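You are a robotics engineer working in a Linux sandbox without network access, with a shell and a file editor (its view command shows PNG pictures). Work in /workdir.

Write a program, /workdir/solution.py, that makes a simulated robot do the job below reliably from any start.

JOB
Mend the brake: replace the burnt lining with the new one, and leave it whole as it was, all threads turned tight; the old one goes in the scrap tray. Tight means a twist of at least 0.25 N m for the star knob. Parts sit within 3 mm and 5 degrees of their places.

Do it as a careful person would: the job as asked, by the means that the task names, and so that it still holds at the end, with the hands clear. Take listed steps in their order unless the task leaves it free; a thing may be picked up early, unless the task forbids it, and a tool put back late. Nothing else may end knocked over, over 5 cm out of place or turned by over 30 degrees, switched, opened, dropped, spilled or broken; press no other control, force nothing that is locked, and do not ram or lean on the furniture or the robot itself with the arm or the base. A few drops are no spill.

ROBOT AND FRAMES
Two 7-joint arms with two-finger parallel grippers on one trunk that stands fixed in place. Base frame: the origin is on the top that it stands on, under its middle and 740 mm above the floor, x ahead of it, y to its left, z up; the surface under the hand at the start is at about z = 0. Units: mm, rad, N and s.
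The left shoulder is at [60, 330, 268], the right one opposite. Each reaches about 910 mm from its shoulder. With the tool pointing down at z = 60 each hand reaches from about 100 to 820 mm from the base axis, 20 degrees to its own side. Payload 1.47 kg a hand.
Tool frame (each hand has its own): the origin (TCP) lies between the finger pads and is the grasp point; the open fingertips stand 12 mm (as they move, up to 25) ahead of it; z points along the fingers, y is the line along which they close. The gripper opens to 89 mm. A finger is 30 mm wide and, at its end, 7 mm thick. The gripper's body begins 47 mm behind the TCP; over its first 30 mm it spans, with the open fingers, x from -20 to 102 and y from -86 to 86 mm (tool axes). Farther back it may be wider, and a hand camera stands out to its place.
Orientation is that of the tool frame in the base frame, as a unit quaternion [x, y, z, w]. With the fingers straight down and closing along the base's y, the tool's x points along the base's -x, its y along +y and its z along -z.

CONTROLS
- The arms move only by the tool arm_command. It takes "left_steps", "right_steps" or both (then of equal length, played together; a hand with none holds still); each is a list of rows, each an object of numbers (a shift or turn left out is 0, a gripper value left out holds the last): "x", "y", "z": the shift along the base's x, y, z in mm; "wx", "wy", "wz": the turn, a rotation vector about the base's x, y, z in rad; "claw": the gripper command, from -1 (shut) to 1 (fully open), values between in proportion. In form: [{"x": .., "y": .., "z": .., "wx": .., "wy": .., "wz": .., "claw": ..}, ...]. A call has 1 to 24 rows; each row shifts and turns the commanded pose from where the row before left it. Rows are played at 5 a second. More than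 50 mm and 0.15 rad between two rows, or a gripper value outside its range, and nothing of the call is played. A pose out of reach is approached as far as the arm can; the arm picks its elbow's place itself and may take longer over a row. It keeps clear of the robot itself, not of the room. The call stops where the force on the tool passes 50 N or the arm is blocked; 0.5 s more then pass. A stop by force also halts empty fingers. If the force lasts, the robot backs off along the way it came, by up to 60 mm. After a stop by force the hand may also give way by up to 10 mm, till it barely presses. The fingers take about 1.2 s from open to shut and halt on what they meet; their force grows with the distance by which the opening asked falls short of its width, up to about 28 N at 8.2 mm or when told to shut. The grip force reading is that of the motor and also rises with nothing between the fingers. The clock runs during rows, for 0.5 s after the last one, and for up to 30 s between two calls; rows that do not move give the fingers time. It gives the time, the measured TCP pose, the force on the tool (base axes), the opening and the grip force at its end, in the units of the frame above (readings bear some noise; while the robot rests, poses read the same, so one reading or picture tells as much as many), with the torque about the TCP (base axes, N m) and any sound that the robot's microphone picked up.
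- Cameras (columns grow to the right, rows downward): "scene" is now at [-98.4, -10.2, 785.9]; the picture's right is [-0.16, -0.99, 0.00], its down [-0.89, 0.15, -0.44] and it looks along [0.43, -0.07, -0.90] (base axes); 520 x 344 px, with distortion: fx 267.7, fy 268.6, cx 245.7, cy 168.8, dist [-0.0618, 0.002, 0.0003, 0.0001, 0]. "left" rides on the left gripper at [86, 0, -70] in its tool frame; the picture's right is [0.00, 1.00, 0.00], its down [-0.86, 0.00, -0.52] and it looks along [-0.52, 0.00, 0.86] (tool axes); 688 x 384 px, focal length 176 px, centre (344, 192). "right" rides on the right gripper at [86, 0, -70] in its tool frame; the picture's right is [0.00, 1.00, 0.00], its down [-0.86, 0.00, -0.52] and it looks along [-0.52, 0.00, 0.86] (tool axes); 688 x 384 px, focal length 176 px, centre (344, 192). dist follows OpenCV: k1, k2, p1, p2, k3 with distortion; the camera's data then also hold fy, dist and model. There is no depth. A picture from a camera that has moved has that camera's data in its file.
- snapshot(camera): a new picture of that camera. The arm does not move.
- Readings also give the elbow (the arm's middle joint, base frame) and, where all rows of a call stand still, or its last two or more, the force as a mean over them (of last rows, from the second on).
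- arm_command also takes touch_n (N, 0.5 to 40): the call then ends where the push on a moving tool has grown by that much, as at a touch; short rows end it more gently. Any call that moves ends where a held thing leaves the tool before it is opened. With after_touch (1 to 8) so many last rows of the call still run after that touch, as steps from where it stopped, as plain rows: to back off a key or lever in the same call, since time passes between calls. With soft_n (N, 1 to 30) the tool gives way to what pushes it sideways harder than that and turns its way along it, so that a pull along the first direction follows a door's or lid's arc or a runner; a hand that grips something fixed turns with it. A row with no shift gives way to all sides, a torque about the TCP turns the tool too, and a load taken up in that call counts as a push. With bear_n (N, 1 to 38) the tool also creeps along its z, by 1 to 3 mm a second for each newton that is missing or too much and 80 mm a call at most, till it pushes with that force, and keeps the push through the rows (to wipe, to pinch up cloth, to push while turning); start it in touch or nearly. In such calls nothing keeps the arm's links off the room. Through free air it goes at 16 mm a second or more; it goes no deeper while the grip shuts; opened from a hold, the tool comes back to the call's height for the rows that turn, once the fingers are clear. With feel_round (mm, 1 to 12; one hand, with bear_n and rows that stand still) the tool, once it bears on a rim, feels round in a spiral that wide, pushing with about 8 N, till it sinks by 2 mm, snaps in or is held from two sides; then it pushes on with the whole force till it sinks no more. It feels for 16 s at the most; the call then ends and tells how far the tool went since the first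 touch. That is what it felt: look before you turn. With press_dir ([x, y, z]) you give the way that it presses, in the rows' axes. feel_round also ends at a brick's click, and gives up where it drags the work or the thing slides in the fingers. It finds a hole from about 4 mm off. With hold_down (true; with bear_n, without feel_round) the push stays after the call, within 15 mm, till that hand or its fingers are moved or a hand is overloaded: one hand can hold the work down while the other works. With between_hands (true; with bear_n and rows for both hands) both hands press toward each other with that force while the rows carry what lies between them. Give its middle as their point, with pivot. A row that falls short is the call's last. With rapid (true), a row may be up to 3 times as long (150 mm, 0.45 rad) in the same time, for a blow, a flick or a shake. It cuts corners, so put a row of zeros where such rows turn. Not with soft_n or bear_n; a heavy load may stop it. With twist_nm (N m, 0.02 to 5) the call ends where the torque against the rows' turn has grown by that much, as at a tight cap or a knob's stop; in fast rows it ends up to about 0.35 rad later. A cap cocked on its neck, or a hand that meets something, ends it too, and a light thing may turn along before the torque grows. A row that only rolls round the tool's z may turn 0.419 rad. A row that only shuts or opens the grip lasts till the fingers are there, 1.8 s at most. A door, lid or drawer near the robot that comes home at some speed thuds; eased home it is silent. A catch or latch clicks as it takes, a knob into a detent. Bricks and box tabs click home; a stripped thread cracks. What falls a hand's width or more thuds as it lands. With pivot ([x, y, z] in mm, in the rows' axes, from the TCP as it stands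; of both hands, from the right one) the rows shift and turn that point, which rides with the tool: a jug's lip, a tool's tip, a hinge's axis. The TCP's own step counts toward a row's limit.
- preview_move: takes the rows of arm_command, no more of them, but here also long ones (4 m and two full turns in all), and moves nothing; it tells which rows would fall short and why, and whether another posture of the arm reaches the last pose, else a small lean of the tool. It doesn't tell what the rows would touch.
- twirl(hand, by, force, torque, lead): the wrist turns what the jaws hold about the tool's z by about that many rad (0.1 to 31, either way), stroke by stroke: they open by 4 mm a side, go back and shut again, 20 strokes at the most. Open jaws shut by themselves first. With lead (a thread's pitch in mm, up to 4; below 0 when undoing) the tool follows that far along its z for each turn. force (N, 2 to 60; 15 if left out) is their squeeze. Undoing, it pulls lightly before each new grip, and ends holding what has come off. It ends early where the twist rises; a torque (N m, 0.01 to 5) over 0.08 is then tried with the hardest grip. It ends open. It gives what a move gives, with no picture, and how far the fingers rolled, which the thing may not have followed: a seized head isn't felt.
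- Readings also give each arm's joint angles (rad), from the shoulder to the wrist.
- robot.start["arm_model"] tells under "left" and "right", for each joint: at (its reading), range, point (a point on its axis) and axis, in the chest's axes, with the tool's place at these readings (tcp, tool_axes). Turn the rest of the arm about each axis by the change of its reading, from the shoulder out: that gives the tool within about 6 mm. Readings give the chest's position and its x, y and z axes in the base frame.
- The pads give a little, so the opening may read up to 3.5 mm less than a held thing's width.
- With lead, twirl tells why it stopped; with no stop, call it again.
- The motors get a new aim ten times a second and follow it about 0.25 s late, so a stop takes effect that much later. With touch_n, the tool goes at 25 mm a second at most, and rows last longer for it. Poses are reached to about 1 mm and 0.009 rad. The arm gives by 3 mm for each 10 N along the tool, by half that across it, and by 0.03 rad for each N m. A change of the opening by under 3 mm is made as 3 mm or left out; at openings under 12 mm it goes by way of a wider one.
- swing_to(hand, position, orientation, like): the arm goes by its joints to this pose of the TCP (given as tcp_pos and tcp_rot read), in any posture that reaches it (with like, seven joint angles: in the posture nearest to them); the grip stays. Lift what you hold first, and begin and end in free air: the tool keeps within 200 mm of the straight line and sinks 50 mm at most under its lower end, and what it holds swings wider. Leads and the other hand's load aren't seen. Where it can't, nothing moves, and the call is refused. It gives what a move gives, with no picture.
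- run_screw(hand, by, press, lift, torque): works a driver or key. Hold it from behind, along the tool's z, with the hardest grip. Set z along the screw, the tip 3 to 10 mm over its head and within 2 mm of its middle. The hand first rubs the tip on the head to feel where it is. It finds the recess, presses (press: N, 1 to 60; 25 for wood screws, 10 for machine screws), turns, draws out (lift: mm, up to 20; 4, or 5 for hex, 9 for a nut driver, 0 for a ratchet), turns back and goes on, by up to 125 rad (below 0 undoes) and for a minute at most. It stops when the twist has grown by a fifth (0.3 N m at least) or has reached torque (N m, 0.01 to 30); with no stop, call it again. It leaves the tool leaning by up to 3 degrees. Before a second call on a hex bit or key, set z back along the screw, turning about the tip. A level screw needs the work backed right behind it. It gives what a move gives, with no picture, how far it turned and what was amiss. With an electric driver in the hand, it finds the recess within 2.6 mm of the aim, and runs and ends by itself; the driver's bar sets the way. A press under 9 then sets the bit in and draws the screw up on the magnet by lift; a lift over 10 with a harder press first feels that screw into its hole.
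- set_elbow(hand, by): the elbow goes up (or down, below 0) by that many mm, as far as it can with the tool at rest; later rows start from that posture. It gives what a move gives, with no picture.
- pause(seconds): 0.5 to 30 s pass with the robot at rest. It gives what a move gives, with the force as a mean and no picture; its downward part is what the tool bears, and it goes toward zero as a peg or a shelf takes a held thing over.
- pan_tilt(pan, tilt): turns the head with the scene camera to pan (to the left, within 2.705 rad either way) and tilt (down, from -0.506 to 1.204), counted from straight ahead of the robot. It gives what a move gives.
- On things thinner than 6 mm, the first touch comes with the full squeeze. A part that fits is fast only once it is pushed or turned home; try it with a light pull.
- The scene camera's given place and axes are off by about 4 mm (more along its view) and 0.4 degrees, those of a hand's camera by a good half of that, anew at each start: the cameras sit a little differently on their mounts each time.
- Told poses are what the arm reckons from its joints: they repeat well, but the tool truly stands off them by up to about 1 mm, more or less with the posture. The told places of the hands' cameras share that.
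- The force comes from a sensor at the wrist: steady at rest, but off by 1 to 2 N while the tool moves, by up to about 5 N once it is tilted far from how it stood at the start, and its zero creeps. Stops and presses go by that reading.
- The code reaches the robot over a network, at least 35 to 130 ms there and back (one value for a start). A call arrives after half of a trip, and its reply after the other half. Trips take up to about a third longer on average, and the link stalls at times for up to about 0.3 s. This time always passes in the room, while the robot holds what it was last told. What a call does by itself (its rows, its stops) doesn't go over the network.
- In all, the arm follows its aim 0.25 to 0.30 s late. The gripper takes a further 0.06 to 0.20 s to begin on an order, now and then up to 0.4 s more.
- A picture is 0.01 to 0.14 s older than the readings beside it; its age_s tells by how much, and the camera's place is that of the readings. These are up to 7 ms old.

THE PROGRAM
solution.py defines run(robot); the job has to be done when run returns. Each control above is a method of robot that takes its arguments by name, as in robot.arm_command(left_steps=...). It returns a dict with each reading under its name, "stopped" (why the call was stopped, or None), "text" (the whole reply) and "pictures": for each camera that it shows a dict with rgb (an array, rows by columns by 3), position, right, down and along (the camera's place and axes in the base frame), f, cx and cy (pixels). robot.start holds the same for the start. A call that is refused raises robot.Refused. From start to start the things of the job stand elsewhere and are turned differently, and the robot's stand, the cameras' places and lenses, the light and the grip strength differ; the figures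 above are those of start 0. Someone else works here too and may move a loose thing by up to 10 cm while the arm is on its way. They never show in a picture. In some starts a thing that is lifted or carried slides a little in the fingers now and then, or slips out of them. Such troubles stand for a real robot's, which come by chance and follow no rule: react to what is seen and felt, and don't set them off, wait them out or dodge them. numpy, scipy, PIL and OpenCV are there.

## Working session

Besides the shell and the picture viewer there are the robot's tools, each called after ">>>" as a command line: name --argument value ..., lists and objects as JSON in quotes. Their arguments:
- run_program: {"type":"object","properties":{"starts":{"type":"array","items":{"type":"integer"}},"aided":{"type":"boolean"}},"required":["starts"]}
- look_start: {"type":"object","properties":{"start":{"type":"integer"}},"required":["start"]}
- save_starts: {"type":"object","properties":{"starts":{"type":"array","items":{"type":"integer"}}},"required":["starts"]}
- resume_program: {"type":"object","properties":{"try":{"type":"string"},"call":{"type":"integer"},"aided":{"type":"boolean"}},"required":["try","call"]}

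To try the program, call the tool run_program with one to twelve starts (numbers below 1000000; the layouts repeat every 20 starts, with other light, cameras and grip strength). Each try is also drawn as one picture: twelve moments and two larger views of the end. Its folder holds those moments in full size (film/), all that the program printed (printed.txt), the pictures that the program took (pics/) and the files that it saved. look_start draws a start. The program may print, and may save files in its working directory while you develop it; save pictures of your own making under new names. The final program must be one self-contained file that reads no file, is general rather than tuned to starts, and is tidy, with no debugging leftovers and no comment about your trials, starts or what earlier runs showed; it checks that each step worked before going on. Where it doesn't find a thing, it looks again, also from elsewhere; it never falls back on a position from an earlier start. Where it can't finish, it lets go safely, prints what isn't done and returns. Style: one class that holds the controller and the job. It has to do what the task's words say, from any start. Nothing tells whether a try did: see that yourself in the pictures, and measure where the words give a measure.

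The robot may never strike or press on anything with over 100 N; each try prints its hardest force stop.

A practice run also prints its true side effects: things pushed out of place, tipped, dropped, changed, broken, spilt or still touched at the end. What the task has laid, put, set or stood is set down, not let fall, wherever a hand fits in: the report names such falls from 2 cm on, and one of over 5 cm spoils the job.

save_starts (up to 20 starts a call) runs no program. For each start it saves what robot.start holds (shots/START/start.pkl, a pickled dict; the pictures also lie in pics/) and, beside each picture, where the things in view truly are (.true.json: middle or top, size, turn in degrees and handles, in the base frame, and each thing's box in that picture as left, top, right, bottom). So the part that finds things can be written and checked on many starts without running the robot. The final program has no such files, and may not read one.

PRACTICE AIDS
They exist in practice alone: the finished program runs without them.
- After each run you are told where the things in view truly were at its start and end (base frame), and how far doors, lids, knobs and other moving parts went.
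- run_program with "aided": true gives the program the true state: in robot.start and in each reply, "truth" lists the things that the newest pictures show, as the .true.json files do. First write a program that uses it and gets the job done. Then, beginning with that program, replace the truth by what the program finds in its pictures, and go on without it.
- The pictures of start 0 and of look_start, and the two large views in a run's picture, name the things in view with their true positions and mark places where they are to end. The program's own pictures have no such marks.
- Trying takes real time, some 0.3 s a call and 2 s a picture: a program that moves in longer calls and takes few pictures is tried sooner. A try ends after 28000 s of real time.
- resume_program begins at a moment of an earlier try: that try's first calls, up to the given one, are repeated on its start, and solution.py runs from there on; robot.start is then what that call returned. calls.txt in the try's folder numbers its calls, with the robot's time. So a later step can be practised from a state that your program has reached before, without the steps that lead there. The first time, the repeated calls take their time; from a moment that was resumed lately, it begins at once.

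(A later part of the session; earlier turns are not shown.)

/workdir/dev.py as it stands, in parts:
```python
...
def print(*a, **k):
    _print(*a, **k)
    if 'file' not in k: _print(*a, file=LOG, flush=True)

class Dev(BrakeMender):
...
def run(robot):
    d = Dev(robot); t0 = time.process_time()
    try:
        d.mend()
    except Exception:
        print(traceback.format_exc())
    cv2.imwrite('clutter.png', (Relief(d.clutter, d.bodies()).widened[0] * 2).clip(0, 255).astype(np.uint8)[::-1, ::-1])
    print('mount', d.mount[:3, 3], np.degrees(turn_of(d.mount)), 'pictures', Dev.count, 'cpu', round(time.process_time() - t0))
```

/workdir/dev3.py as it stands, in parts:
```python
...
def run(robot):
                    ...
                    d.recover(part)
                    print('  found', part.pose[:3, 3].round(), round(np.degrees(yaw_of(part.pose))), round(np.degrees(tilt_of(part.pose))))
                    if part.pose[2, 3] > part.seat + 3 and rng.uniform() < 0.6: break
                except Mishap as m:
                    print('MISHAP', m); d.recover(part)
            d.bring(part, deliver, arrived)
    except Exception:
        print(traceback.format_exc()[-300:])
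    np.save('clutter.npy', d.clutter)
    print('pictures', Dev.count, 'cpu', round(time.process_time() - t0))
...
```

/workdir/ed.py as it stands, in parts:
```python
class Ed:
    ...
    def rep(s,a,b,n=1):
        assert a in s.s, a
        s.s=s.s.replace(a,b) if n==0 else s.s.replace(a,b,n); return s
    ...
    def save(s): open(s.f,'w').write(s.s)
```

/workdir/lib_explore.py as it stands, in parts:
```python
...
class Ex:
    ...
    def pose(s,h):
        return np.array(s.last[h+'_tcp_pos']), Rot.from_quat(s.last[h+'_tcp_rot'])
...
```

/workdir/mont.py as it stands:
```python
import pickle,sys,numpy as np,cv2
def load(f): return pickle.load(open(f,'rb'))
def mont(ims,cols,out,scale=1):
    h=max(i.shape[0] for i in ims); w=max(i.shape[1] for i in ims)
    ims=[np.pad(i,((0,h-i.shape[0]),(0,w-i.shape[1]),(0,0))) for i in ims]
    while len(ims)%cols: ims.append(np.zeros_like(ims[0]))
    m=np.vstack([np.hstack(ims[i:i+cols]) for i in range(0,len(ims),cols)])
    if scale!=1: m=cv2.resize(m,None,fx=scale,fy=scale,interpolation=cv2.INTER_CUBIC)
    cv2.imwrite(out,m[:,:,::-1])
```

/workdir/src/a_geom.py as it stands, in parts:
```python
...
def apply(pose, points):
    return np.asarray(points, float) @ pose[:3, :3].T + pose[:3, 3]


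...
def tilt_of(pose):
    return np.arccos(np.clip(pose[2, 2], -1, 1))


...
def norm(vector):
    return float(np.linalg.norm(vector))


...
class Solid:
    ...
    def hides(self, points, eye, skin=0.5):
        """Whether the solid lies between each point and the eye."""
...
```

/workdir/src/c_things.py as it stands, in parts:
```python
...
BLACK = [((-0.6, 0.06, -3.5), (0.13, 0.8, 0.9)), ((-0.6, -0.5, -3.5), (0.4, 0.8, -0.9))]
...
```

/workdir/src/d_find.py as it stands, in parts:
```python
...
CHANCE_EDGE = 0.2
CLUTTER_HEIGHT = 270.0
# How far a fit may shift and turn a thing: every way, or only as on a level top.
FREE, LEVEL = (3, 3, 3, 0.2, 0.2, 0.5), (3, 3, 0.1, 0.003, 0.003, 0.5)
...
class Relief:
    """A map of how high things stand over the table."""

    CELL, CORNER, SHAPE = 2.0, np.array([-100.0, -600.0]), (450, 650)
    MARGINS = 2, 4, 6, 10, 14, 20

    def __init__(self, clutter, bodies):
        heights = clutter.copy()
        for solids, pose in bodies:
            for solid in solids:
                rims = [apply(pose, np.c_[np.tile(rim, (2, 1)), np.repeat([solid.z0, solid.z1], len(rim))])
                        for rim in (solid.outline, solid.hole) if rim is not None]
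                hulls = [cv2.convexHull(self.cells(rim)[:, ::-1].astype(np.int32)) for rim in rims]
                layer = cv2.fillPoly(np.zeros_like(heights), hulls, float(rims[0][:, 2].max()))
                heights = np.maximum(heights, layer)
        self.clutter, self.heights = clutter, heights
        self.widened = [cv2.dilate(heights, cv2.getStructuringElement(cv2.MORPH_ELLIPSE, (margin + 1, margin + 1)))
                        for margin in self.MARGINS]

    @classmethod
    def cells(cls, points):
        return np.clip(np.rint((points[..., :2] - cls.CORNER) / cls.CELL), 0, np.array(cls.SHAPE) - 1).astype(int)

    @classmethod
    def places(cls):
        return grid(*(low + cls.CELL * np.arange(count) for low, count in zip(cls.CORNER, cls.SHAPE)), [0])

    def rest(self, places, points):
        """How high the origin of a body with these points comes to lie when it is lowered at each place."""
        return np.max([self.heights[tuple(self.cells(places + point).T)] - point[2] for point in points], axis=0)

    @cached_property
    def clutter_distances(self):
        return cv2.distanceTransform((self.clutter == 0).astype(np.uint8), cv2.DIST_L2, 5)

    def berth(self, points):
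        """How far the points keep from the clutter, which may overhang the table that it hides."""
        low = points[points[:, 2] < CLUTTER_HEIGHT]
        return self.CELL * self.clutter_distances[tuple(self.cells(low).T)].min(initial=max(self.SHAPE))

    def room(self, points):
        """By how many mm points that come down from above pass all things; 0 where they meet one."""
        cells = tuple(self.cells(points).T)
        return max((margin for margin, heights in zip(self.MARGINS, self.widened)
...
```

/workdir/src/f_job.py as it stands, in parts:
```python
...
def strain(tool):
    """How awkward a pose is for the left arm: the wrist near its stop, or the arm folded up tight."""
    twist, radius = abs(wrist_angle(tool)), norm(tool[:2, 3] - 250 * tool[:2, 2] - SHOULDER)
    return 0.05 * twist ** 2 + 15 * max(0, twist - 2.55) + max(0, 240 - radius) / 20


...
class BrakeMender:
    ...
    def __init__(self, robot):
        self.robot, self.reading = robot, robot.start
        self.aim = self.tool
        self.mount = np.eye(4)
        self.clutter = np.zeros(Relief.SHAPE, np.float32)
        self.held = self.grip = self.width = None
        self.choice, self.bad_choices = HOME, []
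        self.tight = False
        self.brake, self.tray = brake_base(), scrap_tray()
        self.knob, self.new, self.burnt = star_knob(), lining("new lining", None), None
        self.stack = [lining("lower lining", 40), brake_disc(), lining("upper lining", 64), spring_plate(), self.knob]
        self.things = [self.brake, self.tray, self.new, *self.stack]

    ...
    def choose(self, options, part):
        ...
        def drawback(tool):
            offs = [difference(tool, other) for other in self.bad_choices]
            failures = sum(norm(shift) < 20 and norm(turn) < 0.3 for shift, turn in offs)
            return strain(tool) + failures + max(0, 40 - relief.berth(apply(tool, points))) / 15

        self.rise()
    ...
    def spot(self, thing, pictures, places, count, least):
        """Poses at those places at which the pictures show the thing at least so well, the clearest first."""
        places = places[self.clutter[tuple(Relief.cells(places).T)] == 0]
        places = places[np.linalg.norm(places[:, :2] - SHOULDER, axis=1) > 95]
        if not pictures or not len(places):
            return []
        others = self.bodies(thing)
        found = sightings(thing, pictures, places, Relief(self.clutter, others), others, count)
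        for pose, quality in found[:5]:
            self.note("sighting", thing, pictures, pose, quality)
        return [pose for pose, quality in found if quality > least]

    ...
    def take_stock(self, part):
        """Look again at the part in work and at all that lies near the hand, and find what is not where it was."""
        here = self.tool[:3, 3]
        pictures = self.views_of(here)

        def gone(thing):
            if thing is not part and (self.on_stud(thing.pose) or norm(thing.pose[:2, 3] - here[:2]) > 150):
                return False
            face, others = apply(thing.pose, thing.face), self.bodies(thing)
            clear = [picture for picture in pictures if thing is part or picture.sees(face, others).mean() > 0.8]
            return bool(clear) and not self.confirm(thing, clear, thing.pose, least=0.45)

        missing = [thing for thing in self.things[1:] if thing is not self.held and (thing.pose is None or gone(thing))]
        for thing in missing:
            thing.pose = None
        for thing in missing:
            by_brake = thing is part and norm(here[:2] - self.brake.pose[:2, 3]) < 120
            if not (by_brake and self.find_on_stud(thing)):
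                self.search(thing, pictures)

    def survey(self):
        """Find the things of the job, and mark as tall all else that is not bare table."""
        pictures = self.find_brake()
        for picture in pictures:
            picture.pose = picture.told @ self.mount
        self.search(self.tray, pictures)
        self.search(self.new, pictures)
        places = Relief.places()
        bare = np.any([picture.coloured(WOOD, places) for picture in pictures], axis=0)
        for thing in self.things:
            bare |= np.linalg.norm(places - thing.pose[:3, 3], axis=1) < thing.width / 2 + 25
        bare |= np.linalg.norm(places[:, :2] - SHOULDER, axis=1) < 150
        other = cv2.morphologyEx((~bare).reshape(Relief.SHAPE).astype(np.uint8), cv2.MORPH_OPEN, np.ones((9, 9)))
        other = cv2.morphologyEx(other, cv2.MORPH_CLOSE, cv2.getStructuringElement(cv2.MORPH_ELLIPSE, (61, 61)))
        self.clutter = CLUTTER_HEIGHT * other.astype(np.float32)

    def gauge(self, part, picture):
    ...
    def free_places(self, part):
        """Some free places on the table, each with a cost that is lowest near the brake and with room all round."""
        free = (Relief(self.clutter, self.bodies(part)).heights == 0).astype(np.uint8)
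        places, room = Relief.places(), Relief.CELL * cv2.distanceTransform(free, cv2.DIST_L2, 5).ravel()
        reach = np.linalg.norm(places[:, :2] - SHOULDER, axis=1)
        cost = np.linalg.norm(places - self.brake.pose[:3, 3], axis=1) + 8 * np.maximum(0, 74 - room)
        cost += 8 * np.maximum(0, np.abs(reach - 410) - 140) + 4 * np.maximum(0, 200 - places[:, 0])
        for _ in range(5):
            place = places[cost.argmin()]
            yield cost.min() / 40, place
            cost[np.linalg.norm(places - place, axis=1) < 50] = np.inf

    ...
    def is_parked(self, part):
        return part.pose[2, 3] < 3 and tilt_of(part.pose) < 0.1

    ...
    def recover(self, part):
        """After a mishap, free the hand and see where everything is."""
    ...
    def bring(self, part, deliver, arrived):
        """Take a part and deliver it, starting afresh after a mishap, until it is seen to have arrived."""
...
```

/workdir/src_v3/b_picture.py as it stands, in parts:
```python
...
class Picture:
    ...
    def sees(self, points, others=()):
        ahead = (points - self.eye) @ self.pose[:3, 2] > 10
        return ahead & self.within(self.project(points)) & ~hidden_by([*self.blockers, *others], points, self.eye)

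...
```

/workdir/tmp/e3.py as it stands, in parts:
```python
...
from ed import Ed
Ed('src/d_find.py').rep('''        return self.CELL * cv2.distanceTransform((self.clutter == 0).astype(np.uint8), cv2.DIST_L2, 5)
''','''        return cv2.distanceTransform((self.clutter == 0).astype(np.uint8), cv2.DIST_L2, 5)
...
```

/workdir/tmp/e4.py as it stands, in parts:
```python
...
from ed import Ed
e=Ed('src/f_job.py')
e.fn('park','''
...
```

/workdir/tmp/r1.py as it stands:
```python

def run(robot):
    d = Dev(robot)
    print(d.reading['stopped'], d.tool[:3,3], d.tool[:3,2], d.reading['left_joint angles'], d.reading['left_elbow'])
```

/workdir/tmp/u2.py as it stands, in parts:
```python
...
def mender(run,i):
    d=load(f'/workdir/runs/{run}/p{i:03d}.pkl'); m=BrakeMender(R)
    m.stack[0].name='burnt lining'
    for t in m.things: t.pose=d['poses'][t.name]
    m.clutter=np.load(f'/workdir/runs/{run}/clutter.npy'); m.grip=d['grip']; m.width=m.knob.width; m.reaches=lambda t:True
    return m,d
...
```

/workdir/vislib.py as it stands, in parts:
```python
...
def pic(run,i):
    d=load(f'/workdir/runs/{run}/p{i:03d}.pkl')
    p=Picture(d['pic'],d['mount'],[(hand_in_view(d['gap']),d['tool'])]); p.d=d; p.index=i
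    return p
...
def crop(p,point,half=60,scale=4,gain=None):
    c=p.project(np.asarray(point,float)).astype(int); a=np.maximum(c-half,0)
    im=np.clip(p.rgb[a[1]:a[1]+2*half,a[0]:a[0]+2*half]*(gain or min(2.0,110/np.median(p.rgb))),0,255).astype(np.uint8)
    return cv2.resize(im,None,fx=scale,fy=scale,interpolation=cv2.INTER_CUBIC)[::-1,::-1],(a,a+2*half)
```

```bash
cd /workdir && awk '/^DROP star knob \[311.2/{f=1} f' runs/044_start109/log.txt | grep -v "stop: row" | head -36 | cut -c1-165; echo; awk '/^DROP star knob \[345.8/{f=1} f' runs/044_start94/log.txt | grep -v "stop: row\|sighting" | head -52 | cut -c1-150
```

```text
DROP star knob [311.2  82.2 178.2] [([357.0, -200.0, 12.0], 180)]
 355.3 TAKE_STOCK star knob
 362.8   confirm spring plate [39, 40] q=0.84 s=-0.2 [198.4   9.6   0. ] yaw -0.3 tilt 0.0 | err [ 1.4 -2.4  0. ] 0.0 tilt 0
 362.8 FIND_ON_STUD star knob
 373.5   confirm star knob [41, 42, 43] q=0.06 s=0.0 [302.6  90.1 116.8] yaw -0.7 tilt 31.7 | err [-54.4 290.1 116.8] 17.1 tilt 180
 373.5 SEARCH star knob
 373.5   sighting star knob [39, 40] q=0.72 s=-0.0 [ 361.5 -191.5   -0. ] yaw 8.4 tilt 0.0 | err [ 4.5  8.5 -0. ] -25.2 tilt 180
 385.8   sighting star knob [44, 45] q=0.92 s=-0.3 [ 358.6 -201.1   24. ] yaw 9.4 tilt 180.0 | err [ 1.6 -1.1 24. ] -24.2 tilt 180
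 385.8   sighting star knob [44, 45] q=0.57 s=-0.3 [ 367.9 -198.2    3.7] yaw 8.4 tilt 29.4 | err [10.9  1.8  3.7] -25.2 tilt 180
 385.8   sighting star knob [44, 45] q=0.53 s=-0.3 [ 366.5 -193.4   16.1] yaw -14.1 tilt 65.7 | err [ 9.5  6.6 16.1] 3.7 tilt 180
 385.8   sighting star knob [44, 45] q=0.52 s=-0.3 [ 356.8 -204.6   -0. ] yaw 9.3 tilt 0.0 | err [-0.2 -4.6 -0. ] -24.3 tilt 180
 385.8   sighting star knob [44, 45] q=0.44 s=-0.3 [ 371.2 -206.6   30.8] yaw 162.0 tilt 130.7 | err [14.2 -6.6 30.8] 25.6 tilt 180
 385.8   confirm star knob [44, 45] q=0.92 s=-0.3 [ 358.6 -201.1   24. ] yaw 9.4 tilt 180.0 | err [ 1.6 -1.1 24. ] -24.2 tilt 180
  found [ 358.58 -201.14   24.01] 180
 385.8 TAKE star knob
 385.8   choose star knob [ 362.91 -202.68   29.95] yaw 160 lean 30 wrist 0.71 j [ 1.2  0.5 -0.1]
 392.8   confirm star knob [46] q=0.95 s=-0.3 [ 358.2 -200.9   24. ] yaw 8.8 tilt 180.0 | err [ 1.2 -0.9 24. ] -24.8 tilt 180
 400.1 PARK star knob
 402.2   choose star knob [325.2  -26.19  28.79] yaw 127 lean 57 wrist -0.00 j [0.9 1.2 0.1]
 408.3   gauge star knob [47] q=0.81 s=-0.1 [329.5 -33.   69.3] yaw 26.5 tilt 95.7 | err [-5.5 10.  13.3] 24.4 tilt 96
 412.5   down star knob [] q=0.00 s=-0.1 [328.5 -34.2  28.5] yaw 26.6 tilt 95.5 | err [-5.5  9.8 13.5] 24.5 tilt 96 F [0.5, -0.4, -0.4] T [-0.08, 0.07, -0.01]
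 414.7   confirm star knob [48] q=0.55 s=0.0 [325.7 -31.5  24.8] yaw 28.0 tilt 95.1 | err [-7.3  9.5 13.8] 4.8 tilt 90
 414.7 TAKE star knob
 416.3   choose star knob [335.89 -44.42  39.96] yaw 128 lean 0 wrist 0.03 j [ 1.5 -0.1 -0.6]
 420.1   confirm star knob [49] q=0.54 s=-0.0 [326.5 -32.9  24.8] yaw 29.7 tilt 95.1 | err [-6.5  8.1 13.8] 6.5 tilt 90
 427.3 PARK star knob
 429.0   choose star knob [375.53 -29.21  29.56] yaw 167 lean 57 wrist 0.63 j [0.2 0.1 0.7]
 433.8   SLID star knob [50] q=0.75 s=-0.0 [380.8 -31.   49.8] yaw 141.3 tilt 32.2 | err [-6.2  1.   1.8] -1.9 tilt 33
 438.4   down star knob [] q=0.00 s=-0.0 [380.9 -30.4   6.6] yaw 137.8 tilt 37.5 | err [-7.1  1.6  2.1] -2.3 tilt 38 F [0.1, -0.4, 0.4] T [-0.08, -0.01, 0.06]
 440.6   confirm star knob [51] q=0.96 s=0.0 [381.4 -30.2   6.7] yaw 136.1 tilt 37.7 | err [-6.6  0.8  2.7] -3.0 tilt 37
 440.6 TAKE star knob
Trying again: there is no room for the hand at the star knob.
 442.2 TAKE_STOCK star knob
 450.3   confirm star knob [52, 53] q=0.96 s=-0.1 [382.7 -30.9   6.4] yaw 136.9 tilt 37.1 | err [-5.3  0.1  2.4] -2.3 tilt 37
 450.3 TAKE star knob
Trying again: there is no room for the hand at the star knob.

DROP star knob [345.8  80.3 178.3] [([365.0, 173.0, 12.0], 180)]
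 240.0 TAKE_STOCK star knob
 247.4 FIND_ON_STUD star knob
 258.0   confirm star knob [23, 24, 25] q=0.24 s=0.0 [302.9  56.3 123.7] yaw 4.9 tilt 30.3 | err [ -62.1 -116.7  123.7] 21.6 tilt 180
 258.0 SEARCH star knob
 285.4   confirm star knob [26, 27] q=0.89 s=-0.1 [365.4 172.6  24. ] yaw 8.9 tilt 180.0 | err [ 0.4 -0.4 24. ] 25.7 tilt 180
  found [365.41 172.59  24.  ] 180
 285.4 TAKE star knob
 285.4   choose star knob [367.32 168.41  29.95] yaw 115 lean 30 wrist -0.66 j [ 0.6 -0.4 -0.1]
 291.8   confirm star knob [28] q=0.85 s=-0.1 [365.3 173.9  24. ] yaw 9.2 tilt 180.0 | err [ 0.3  0.9 24. ] -25.5 tilt 180
 299.1 PARK star knob
 301.0   choose star knob [310.84 188.8   28.31] yaw 84 lean 57 wrist -1.17 j [0.6 0.  0.1]
 306.0   gauge star knob [29] q=0.79 s=0.0 [311.1 183.1  68.1] yaw -6.9 tilt 92.5 | err [ 3.1 12.1 11.6] 1.9 tilt 93
 310.6   down star knob [] q=0.00 s=0.0 [309.3 181.7  22.6] yaw -7.0 tilt 92.5 | err [ 2.3 11.7 11.1] 2.9 tilt 93 F [0.3, -0.5, 0.8] T [-0.1, 0.01, 0.
 312.8   confirm star knob [30] q=0.64 s=0.0 [311.2 183.2  23. ] yaw -7.0 tilt 92.7 | err [ 2.2 12.2 12. ] 11.9 tilt 90
 312.8 TAKE star knob
 312.8 UNWIND
 317.4   choose star knob [309.02 163.75  42.54] yaw -96 lean 20 wrist 2.05 j [ 0.8 -0.3  0. ]
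 327.1   confirm star knob [31] q=0.67 s=0.1 [311.2 183.7  23. ] yaw -7.3 tilt 92.7 | err [ 2.2 12.7 12. ] 11.5 tilt 90
 334.4 PARK star knob
 336.2   choose star knob [311.32 184.15  35.15] yaw -111 lean 30 wrist 1.74 j [-0.1 -0.5  0.8]
 339.7   SLID star knob [32] q=0.69 s=0.0 [309.9 181.7  52.4] yaw -13.1 tilt 40.3 | err [3.9 6.7 2.9] -6.1 tilt 40
 344.2   down star knob [] q=0.00 s=0.0 [309.9 182.4   8.4] yaw -11.5 tilt 42.7 | err [3.9 7.4 2.9] -8.5 tilt 43 F [0.5, -0.4, 0.0] T [0.01, 0.01, -0.
 346.4   confirm star knob [33] q=0.41 s=-0.0 [312.3 189.    7.6] yaw -15.3 tilt 42.8 | err [2.3 4.  7.6] -6.3 tilt 0
Trying again: the star knob is not where it was put.
 346.4 TAKE_STOCK star knob
 355.9   confirm new lining [34, 35] q=0.88 s=-0.2 [175.1 230.1  -0. ] yaw 111.6 tilt 0.0 | err [ 0.  -0.1 -0. ] 0.6 tilt 0
 355.9   confirm star knob [34, 35] q=0.47 s=0.1 [315.4 190.2   9.3] yaw -26.3 tilt 36.3 | err [5.4 5.2 9.3] -17.3 tilt 0
 355.9 TAKE star knob
 355.9   choose star knob [306.46 171.71  37.19] yaw -131 lean 36 wrist 1.42 j [ 0.6 -0.6 -0. ]
 364.3   confirm star knob [36] q=0.47 s=0.0 [314.7 194.4   9.3] yaw -9.1 tilt 36.3 | err [4.7 9.4 9.3] -0.1 tilt 0
Trying again: the star knob is not where it was.
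 364.3 TAKE_STOCK star knob
 373.9   confirm new lining [37, 38] q=0.87 s=-0.1 [175.2 230.2  -0. ] yaw 111.6 tilt 0.0 | err [ 0.1 -0.1 -0. ] 0.6 tilt 0
 373.9   confirm star knob [37, 38] q=0.66 s=-0.0 [314.4 192.4   7.2] yaw -13.0 tilt 34.7 | err [4.4 7.4 7.2] -4.0 tilt 0
 373.9 TAKE star knob
 373.9   choose star knob [308.22 173.63  35.7 ] yaw 56 lean 35 wrist -1.61 j [ 0.6 -0.6 -0.1]
 379.5   confirm star knob [39] q=0.19 s=0.0 [311.3 189.1   7.2] yaw -19.3 tilt 34.7 | err [1.3 4.1 7.2] -10.3 tilt 0
Trying again: the star knob is not where it was.
 379.5 TAKE_STOCK star knob
 389.3   confirm new lining [40, 41] q=0.87 s=-0.2 [175.4 230.3  -0. ] yaw 111.6 tilt 0.0 | err [ 0.3  0.1 -0. ] 0.6 tilt 0
 389.3   confirm star knob [40, 41] q=0.68 s=-0.0 [313.2 192.4   5.9] yaw -11.7 tilt 32.5 | err [3.2 7.4 5.9] -2.7 tilt 0
 389.3 TAKE star knob
 389.3   choose star knob [308.92 174.22  35.07] yaw 64 lean 33 wrist -1.47 j [ 0.3 -0.6  0.3]
 397.7   confirm star knob [42] q=0.23 s=0.0 [313.4 193.4   5.9] yaw -11.8 tilt 32.5 | err [3.4 8.4 5.9] -2.8 tilt 0
Trying again: the star knob is not where it was.
 397.7 TAKE_STOCK star knob
 407.2   confirm new lining [43, 44] q=0.88 s=-0.2 [175.4 230.4  -0. ] yaw 111.9 tilt 0.0 | err [ 0.3  0.1 -0. ] 0.9 tilt 0
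 407.2   confirm star knob [43, 44] q=0.67 s=-0.0 [311.7 192.4   6.3] yaw -10.6 tilt 31.9 | err [1.7 7.4 6.3] -1.6 tilt 0
 407.2 TAKE star knob
 407.2   choose star knob [307.51 174.03  39.81] yaw 134 lean 25 wrist -0.24 j [ 0.2 -0.6  0.4]
 413.3   confirm star knob [45] q=0.34 s=0.0 [314.  191.5   6.3] yaw -9.5 tilt 31.9 | err [4.  6.5 6.3] -0.5 tilt 0
```

```bash
cd /workdir && awk '/^DROP star knob \[284.5/{f=1} f' runs/044_start83/log.txt | grep -v "stop: row" | head -40 | cut -c1-150 | grep -v "q=0.3"; cat > tmp/v7.py <<'EOF'
import sys; sys.path.insert(0,'/workdir')
from vislib import *
run='044_start83'
cl=np.load(f'/workdir/runs/{run}/clutter.npy'); 
print([ (x,int(cl[tuple(Relief.cells(np.array([x,-85.,0])))])) for x in range(430,470,4)])
ims=[]
for i in range(84,109):
    p=pic(run,i); P=np.array([[446,-85,23.]])
    if p.sees(P)[0] and norm(p.eye-P[0])<330:
        im,_=crop(p,P[0],40,3); 
        if im.shape==(240,240,3): im=im.copy(); cv2.putText(im,str(i),(4,20),0,0.7,(0,255,0),2); ims.append(im)
ims=ims[-10:]; ims+=[ims[0]*0]*(10-len(ims))
cv2.imwrite('/workdir/tmp/v7.png',np.vstack([np.hstack(ims[:5]),np.hstack(ims[5:])])[...,::-1])
EOF
python3 tmp/v7.py
```

```text
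DROP star knob [284.5 114.1 178.7] [([446.0, -85.0, 23.0], 90)]
 667.0 TAKE_STOCK star knob
 673.9   confirm new lining [77, 78] q=0.88 s=0.0 [201.1 218.1  -0. ] yaw 28.9 tilt 0.0 | err [-0.6  0.1 -0. ] 2.9 tilt 0
 673.9   confirm spring plate [77, 78] q=0.93 s=-0.1 [299.2  15.1   0. ] yaw 0.4 tilt 0.0 | err [-0.8  0.1  0. ] 0.0 tilt 0
 673.9 FIND_ON_STUD star knob
 685.3   confirm star knob [79, 80, 81] q=0.23 s=0.0 [251.5  93.6 116.3] yaw 3.6 tilt 0.7 | err [-194.5  178.6  105.3] 18.4 tilt 90
 685.3 SEARCH star knob
 685.3   sighting star knob [77, 78] q=0.43 s=-0.0 [568.  250.8  28. ] yaw 46.1 tilt 106.1 | err [122.  335.8  17. ] 9.4 tilt 90
 685.3   sighting star knob [77, 78] q=0.41 s=-0.0 [614.9 244.1  10.5] yaw 12.1 tilt 50.6 | err [168.9 329.1  -0.5] -24.6 tilt 90
 685.3   sighting star knob [77, 78] q=0.40 s=-0.0 [629.8 264.5  -0. ] yaw -14.5 tilt 0.0 | err [183.8 349.5 -11. ] 0.2 tilt 90
 721.1   sighting star knob [82, 83, 84] q=0.42 s=-0.0 [196.1 108.9  28.4] yaw 159.3 tilt 108.7 | err [-249.9  193.9   17.4] 19.7 tilt 90
 794.3   sighting star knob [94, 95] q=0.43 s=-0.0 [342.4  64.3  20.3] yaw -87.0 tilt 89.6 | err [-103.6  149.3    9.3] -20.8 tilt 90
 815.4   sighting star knob [98, 99] q=0.49 s=-0.0 [ 116.2 -280.3   11.6] yaw -22.1 tilt 52.9 | err [-329.8 -195.3    0.6] -7.4 tilt 90
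 815.4   sighting star knob [98, 99] q=0.46 s=-0.0 [213.7  53.7  44.7] yaw 118.7 tilt 103.5 | err [-232.3  138.7   33.7] -20.9 tilt 90
 815.4   sighting star knob [98, 99] q=0.40 s=-0.0 [488.  188.3  21.3] yaw 5.7 tilt 93.0 | err [ 42.  273.3  10.3] 20.4 tilt 90
 842.3   sighting star knob [100, 101] q=0.40 s=0.0 [215.2  67.3  40.7] yaw -112.3 tilt 110.6 | err [-230.8  152.3   29.7] 5.3 tilt 90
 851.2   sighting star knob [102, 103] q=0.44 s=0.0 [461.2 170.   18.2] yaw 25.5 tilt 73.6 | err [ 15.2 255.    7.2] -11.2 tilt 90
 859.9   sighting star knob [104, 105] q=0.46 s=0.0 [194.5 112.5  29.6] yaw 160.9 tilt 110.8 | err [-251.5  197.5   18.6] 21.3 tilt 90

    ~~~~~~~~~~~~~~~^^^^^^
  File "solution.py", line 1630, in method
    return getattr(BrakeMender, name)(self, *a, **k)
           ~~~~~~~~~~~~~~~~~~~~~~~~~~^^^^^^^^^^^^^^^
  File "solution.py", line 1140, in take_stock
    self.search(thing, pictures)
    ~~~~~~~~~~~^^^^^^^^^^^^^^^^^
  File "solution.py", line 1630, in method
    return getattr(BrakeMender, name)(self, *a, **k)
           ~~~~~~~~~~~~~~~~~~~~~~~~~~^^^^^^^^^^^^^^^
  File "solution.py", line 1120, in search
    raise Hopeless(f"the {thing.name} is nowhere to be seen")
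[(430, 0), (434, 0), (438, 0), (442, 0), (446, 0), (450, 0), (454, 0), (458, 0), (462, 270), (466, 270)]
```

View /workdir/tmp/v7.png

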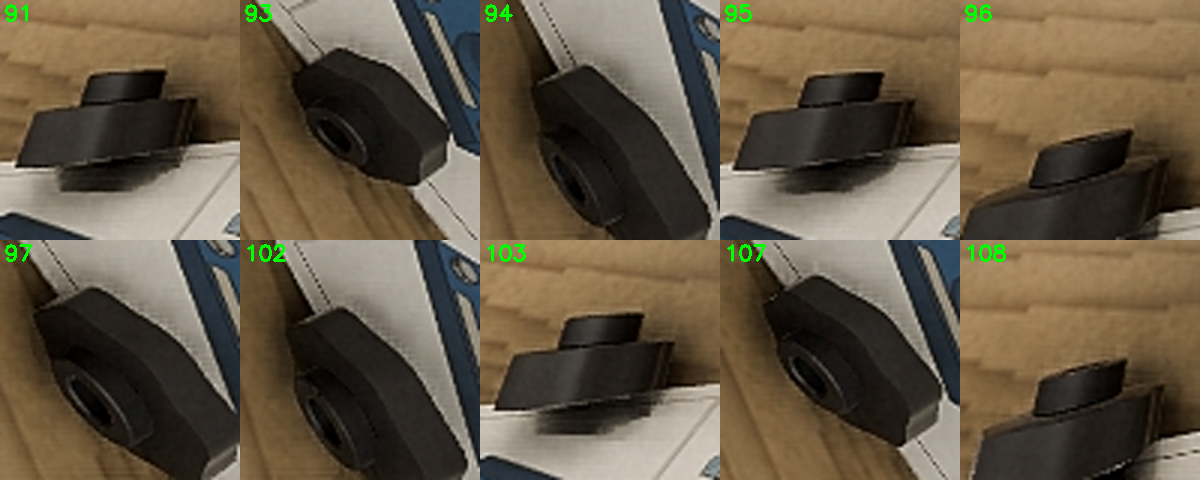

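```bash
cd /workdir && cp -r src src_v4 && cat > tmp/e5.py <<'EOF'
import sys; sys.path.insert(0,'/workdir')
from ed import Ed
d=Ed('src/d_find.py')
d.rep('''CLUTTER_HEIGHT = 270.0
''','')
d.rep('''    """A map of how high things stand over the table."""

    CELL, CORNER, SHAPE = 2.0, np.array([-100.0, -600.0]), (450, 650)
    MARGINS = 2, 4, 6, 10, 14, 20

    def __init__(self, clutter, bodies):
        heights = clutter.copy()
''','''    """A map of how high things stand over the table.

    berths: how far each cell lies outside the clutter (all that is no part of the job), which is taken
    to rise steeply from a little within its edge. bodies: the things of the job.
    """

    CELL, CORNER, SHAPE = 2.0, np.array([-100.0, -600.0]), (450, 650)
    MARGINS = 2, 4, 6, 10, 14, 20
    CLUTTER_HEIGHT = 270.0

    def __init__(self, berths, bodies):
        heights = np.clip(-2.8 * (berths + 6), 0, self.CLUTTER_HEIGHT).astype(np.float32)
''')
d.rep('self.clutter, self.heights = clutter, heights','self.berths, self.heights = berths, heights')
d.rep('''    @cached_property
    def clutter_distances(self):
        return cv2.distanceTransform((self.clutter == 0).astype(np.uint8), cv2.DIST_L2, 5)

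''','')
d.rep('''        """How far the points keep from the clutter, which may overhang the table that it hides."""
        low = points[points[:, 2] < CLUTTER_HEIGHT]
        return self.CELL * self.clutter_distances[tuple(self.cells(low).T)].min(initial=max(self.SHAPE))
''','''        """How far those of the points that are not above the clutter keep outside it."""
        low = points[points[:, 2] < self.CLUTTER_HEIGHT]
        return self.berths[tuple(self.cells(low).T)].min(initial=np.inf)
''')
d.save()
e=Ed('src/f_job.py')
e.rep('self.clutter = np.zeros(Relief.SHAPE, np.float32)','self.berths = np.full(Relief.SHAPE, np.inf)')
e.rep('''            return strain(tool) + failures + max(0, 40 - relief.berth(apply(tool, points))) / 15
''','''            berth = relief.berth(apply(tool, points))
            return strain(tool) + failures + max(0, 40 - berth) / 15 + 10 * (berth < 2)
''')
e.rep('places = places[self.clutter[tuple(Relief.cells(places).T)] == 0]','places = places[self.berths[tuple(Relief.cells(places).T)] > 0]')
e.rep('''        other = cv2.morphologyEx((~bare).reshape(Relief.SHAPE).astype(np.uint8), cv2.MORPH_OPEN, np.ones((9, 9)))
        other = cv2.morphologyEx(other, cv2.MORPH_CLOSE, cv2.getStructuringElement(cv2.MORPH_ELLIPSE, (61, 61)))
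        self.clutter = CLUTTER_HEIGHT * other.astype(np.float32)
''','''        clutter = cv2.morphologyEx((~bare).reshape(Relief.SHAPE).astype(np.uint8), cv2.MORPH_OPEN, np.ones((9, 9)))
        clutter = cv2.morphologyEx(clutter, cv2.MORPH_CLOSE, cv2.getStructuringElement(cv2.MORPH_ELLIPSE, (61, 61)))
        outside, inside = (ndimage.distance_transform_edt(mask, Relief.CELL) for mask in (1 - clutter, clutter))
        self.berths = outside - inside
''')
e.rep('and mark as tall all else that is not bare table','and mark as clutter all else that is not bare table')
e.rep('''        cost += 8 * np.maximum(0, np.abs(reach - 410) - 140) + 4 * np.maximum(0, 200 - places[:, 0])
''','''        cost += 8 * np.maximum(0, np.abs(reach - 410) - 140) + 4 * np.maximum(0, 200 - places[:, 0])
        cost += 2 * np.maximum(0, 125 - self.berths.ravel())
''')
e.rep('''        missing = [thing for thing in self.things[1:] if thing is not self.held and (thing.pose is None or gone(thing))]
''','''        missing = [thing for thing in self.things[1:] if thing is not self.held
                   and (thing.pose is None or (thing is part and tilt_of(thing.pose) > 0.1) or gone(thing))]
''')
e.rep('self.clutter','self.berths',0)
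e.save()
Ed('dev.py').rep('d.clutter','d.berths').save()
Ed('dev2.py').rep("np.save('clutter.npy', d.clutter)","np.save('clutter.npy', d.berths < 0)").save()
EOF
python3 tmp/e5.py; grep -n "clutter" src/*.py dev3.py | cut -c1-140; grep -n " 66[5-7]\." runs/044_start83/calls.txt; grep -n " 44[0-2]\." runs/044_start109/calls.txt
cat > tmp/mkresume.py <<'EOF'
import sys,pickle,numpy as np,base64,zlib
run,i,body=sys.argv[1],int(sys.argv[2]),sys.argv[3]
d=pickle.load(open(f'/workdir/runs/{run}/p{i:03d}.pkl','rb'))
cl=np.load(f'/workdir/runs/{run}/clutter.npy')>0
L=lambda a: None if a is None else np.round(a,5).tolist()
print(f'''

def run(robot):
    import base64, zlib
    d = Dev(robot)
    d.mount = np.array({L(d['mount'])})
    d.burnt = d.stack[0]; d.burnt.name, d.burnt.colour, d.new.seat = "burnt lining", BLACK, 40
    poses = {({n:L(T) for n,T in d['poses'].items()})}
    for t in d.things:
        t.pose = None if poses[t.name] is None else np.array(poses[t.name])
    c = np.frombuffer(zlib.decompress(base64.b64decode({base64.b64encode(zlib.compress(cl.astype(np.uint8).tobytes()))!r})), np.uint8).reshape(Relief.SHAPE)
    d.berths = ndimage.distance_transform_edt(1 - c, 2) - ndimage.distance_transform_edt(c, 2)
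    part = d.{body}; d.width = part.width
    try:
        d.recover(part)
        if not d.is_parked(part): d.bring(part, d.park, d.is_parked)
        print('parked', part.pose[:3, 3])
    except Exception:
        print(traceback.format_exc()[-400:])
''')
EOF
python3 tmp/mkresume.py 044_start83 76 knob > tmp/r1.py; ./build.sh dev.py tmp/r1.py
```

```text
src/d_find.py:172:    berths: how far each cell lies outside the clutter (all that is no part of the job), which is taken
src/d_find.py:206:        """How far those of the points that are not above the clutter keep outside it."""
src/f_job.py:403:        """Find the things of the job, and mark as clutter all else that is not bare table."""
src/f_job.py:414:        clutter = cv2.morphologyEx((~bare).reshape(Relief.SHAPE).astype(np.uint8), cv2.MORPH_OPEN, np.ones((9, 9)))
src/f_job.py:415:        clutter = cv2.morphologyEx(clutter, cv2.MORPH_CLOSE, cv2.getStructuringElement(cv2.MORPH_ELLIPSE, (61, 61)))
src/f_job.py:416:        outside, inside = (ndimage.distance_transform_edt(mask, Relief.CELL) for mask in (1 - clutter, clutter))
dev3.py:37:    np.save('clutter.npy', d.clutter)
370:370 665.4 s arm_command
371:371 667.0 s pause
372:372 667.0 s snapshot
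373:373 667.1 s preview_move
262:262 440.6 s arm_command
263:263 440.7 s snapshot
264:264 442.2 s arm_command
265:265 442.4 s preview_move
1666 solution.py
```

```bash
cd /workdir && ls && wc -l src/*.py && cat tmp/r1.py && cat build.sh
```

```text
G.json
Ga.json
Gb.json
Gc.json
Gd.json
ba0.py
build.sh
dev.py
dev2.py
dev3.py
ed.py
final.py
final_037.py
geo1.py
geo2.py
geo3.py
lib_explore.py
mont.py
pics
resume.py
runs
shots
show.sh
solution.py
src
src_v1
src_v2
src_v3
src_v4
start0
tmp
v.npy
va.npy
vb.npy
vc.npy
vd.npy
vislib.py
  236 src/a_geom.py
  157 src/b_picture.py
  135 src/c_things.py
  214 src/d_find.py
  830 src/f_job.py
 1572 total


def run(robot):
    import base64, zlib
    d = Dev(robot)
    d.mount = np.array([[1.0, -0.00038, 0.00095, -0.41676], [0.00039, 0.99998, -0.00569, -0.2725], [-0.00095, 0.00569, 0.99998, 5.78305], [0.0, 0.0, 0.0, 1.0]])
    d.burnt = d.stack[0]; d.burnt.name, d.burnt.colour, d.new.seat = "burnt lining", BLACK, 40
    poses = {'brake': [[0.99998, 0.00601, 0.0, 259.2151], [-0.00601, 0.99998, 0.0, 100.46076], [0.0, 0.0, 1.0, 0.00134], [0.0, 0.0, 0.0, 1.0]], 'scrap tray': [[0.97952, -0.20133, 0.00066, 212.59033], [0.20133, 0.97952, -0.0014, -81.70999], [-0.00036, 0.00151, 1.0, 0.03627], [0.0, 0.0, 0.0, 1.0]], 'new lining': [[0.89262, -0.4508, -0.00053, 200.91908], [0.4508, 0.89262, -0.00012, 217.89209], [0.00053, -0.00013, 1.0, -0.0047], [0.0, 0.0, 0.0, 1.0]], 'burnt lining': [[0.99998, 0.00601, 0.0, 259.2151], [-0.00601, 0.99998, 0.0, 100.46076], [0.0, 0.0, 1.0, 40.00134], [0.0, 0.0, 0.0, 1.0]], 'brake disc': [[0.99998, 0.00601, 0.0, 259.2151], [-0.00601, 0.99998, 0.0, 100.46076], [0.0, 0.0, 1.0, 51.00134], [0.0, 0.0, 0.0, 1.0]], 'upper lining': [[0.99998, 0.00601, 0.0, 259.2151], [-0.00601, 0.99998, 0.0, 100.46076], [0.0, 0.0, 1.0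, 64.00134], [0.0, 0.0, 0.0, 1.0]], 'spring plate': [[0.99997, -0.0076, 0.00029, 299.29449], [0.0076, 0.99997, 0.00021, 15.65075], [-0.00029, -0.00021, 1.0, 0.00939], [0.0, 0.0, 0.0, 1.0]], 'star knob': None}
    for t in d.things:
        t.pose = None if poses[t.name] is None else np.array(poses[t.name])
    c = np.frombuffer(zlib.decompress(base64.b64decode(b'eJzt2sFy5DYQRMHV//+0D44N70ozFEGiu5pW5lURA7Dwjvr1iz98nJW+KP9zSmQGJTKDEplBicygRGY4XaIUKaVEZlAiMyiRGc6XKEUqKZEZFkqUIoWUyAxKZIaVEqVIISkyhBIZQooMIUVmWClRihSSIkNIkRmWSpQiZdZKlCJllMgMSmQIJTKDEplBicygRIZQIjMokRmUyAxKZAYlMoMSmUGIzKBDZtAhM+iQGYTIGEJkCiEyhRCZQohMIUSGECJTCJEhhMgUQgQAAAAAAAAAlvl/A2bwry/M4N8BmUGJzKBEZlAiMyiRGZTIDEpkBiUyhBKZQYnMoERmUCIzKJEZlMgMSmQGJQIAAAAAAAAAAAAAAAAAAAAAAAAAAAAAAAAAAAAAAAAAAAAAAAAAAAAAAAAAAAAAAAAAAAAAAAAAAAAAAAAAAAAAAAAAAAAAAAAAAAAAAAAAAAAAAAAAAAAAAAAAAAAAAAAAAAAAAAAAAAAAAAAAAADs9PFb+iL8YB9/Sl+Gn+nji/SN+Gm+NqhEer1rUIl0OW5QifQ406ESKXYuQyVS6HSESqTEWoFKZL9rDSqRje5EqEQ2uZ2hErlrR4RK5LptBQqRq3ZHqERWlTSoRM4rTFCJnFRfoRA51tKgEjnSGKESeaU7QSHySqZDJfKXVIZK5F/BAn9LT0BUOr//pJcgJV3eZ+k96Jdu7rX0KrRK53YgPQ2N0rEdSo9Dm3Rq30jPQ490Z99LL0StdF/npZeiRrqrdenFqJCu6or0ZmyXTuqi9Gxsk07prvR+3JQOaJv0kNyT7mef9JLck+5nn/SS3JLOZ6f0ltyRrmen9Jbcka5nq/SY3JCOZ6v0mNyQjmer9JjckI5nr/SaXJduZ7P0nFyWTmez9Jxclk5nt/SeXJUuZ7v0oFyUDme/9KJck+6mQHpSLklnUyG9KReko6mRXpV16WaKpGdlWTqZIulZWZZOpkh6Vlali6mS3pVV6WLKpIdlTbqXOullWZPupVB6WpakcymUnpYV6VoqpbdlQTqWWul1OS/dSq30upyXbqVYel5OS6dSLb0vJ6VDKZcemJPSodRLL8w56U4apCfmlHQmHdIbTzNymGAfjdIrjzJ0mVAa3dIzzzF2mUQWCemdh5i7THsRKemhJxg9TWsNUemlg54wTUcCU6S3jnnENPXvP0d665gd45QPWfPmQ5Us+AD316lfcvdbD7d/wEe4O0/Dkhsf+Rl2D/gMtwbqWXLH4z7L5gGf4dJOrUteuOHjbR3wIcYvWXPB6TYO+BTTlyy633Tb9nuO4VuWXW+4Pes9yuw1C28324btnmb0nqWXm23H2z7L5D1r7zbbntd9ksGDFl9ttl3v+xxjF62+2HQb3/gZhk5af63pNr/zfCNH7bjUdAVvPdu8WXtuNF/Vi0+VHPbvv7Xd5CF6O8hLDNx+5iOly+iW3pt30mV0S+/NW+k0mqXn5q10Gs3Sc/NWOo1m6bl5K51Gs/TcvJduo1d6bd5Lt9ErvTbvpdvolV6b99Jt9EqvzYF0HK3SY3MgHUer9NgcSMfRKj02B9JxtEqPzYF0HK3SY3MkXUen9NYcSdfRKb01R9J1dEpvzZF0HVuc/KDUxpzRVkud098UmJfTOpMpsfBZvcuyqDmczZY+q3FV1lWlsfl3vznt1HfVj8kNdWns/eXvTjvxZZUzcltpGTt//Mx5x8eX7Mc2xWHs+/mTB74/ffNwbFafxa4Tzp/4+vQ9e1GlI4tNZ6wc+eION0aiQ0sUOw5ZPZOHaYpiwzHLZ/IsXU3s6G/9VJ6jMYktDS6fykP0JiFE3mouQoi801yEEHmjPQgh8lp/EELkpUAPQuSVSA9C5KtQDjrks1APQuSzUA5C5LNQDkLks1ANQuSLUAxC5ItQCzrki1ALOuSrTAo65J32CGTILAoEAAAAAAAAAAAAAAAAAAAAAAAAAAAAAAAAAAAAAODZ/gHO4Sap')),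 np.uint8).reshape(Relief.SHAPE)
    d.berths = ndimage.distance_transform_edt(1 - c, 2) - ndimage.distance_transform_edt(c, 2)
    part = d.knob; d.width = part.width
    try:
        d.recover(part)
        if not d.is_parked(part): d.bring(part, d.park, d.is_parked)
        print('parked', part.pose[:3, 3])
    except Exception:
        print(traceback.format_exc()[-400:])

#!/bin/bash
cd /workdir; cat src/[a-z]_*.py > solution.py
for f in "$@"; do cat $f >> solution.py; done
python3 -c "import ast;ast.parse(open('solution.py').read())" && wc -l solution.py
```

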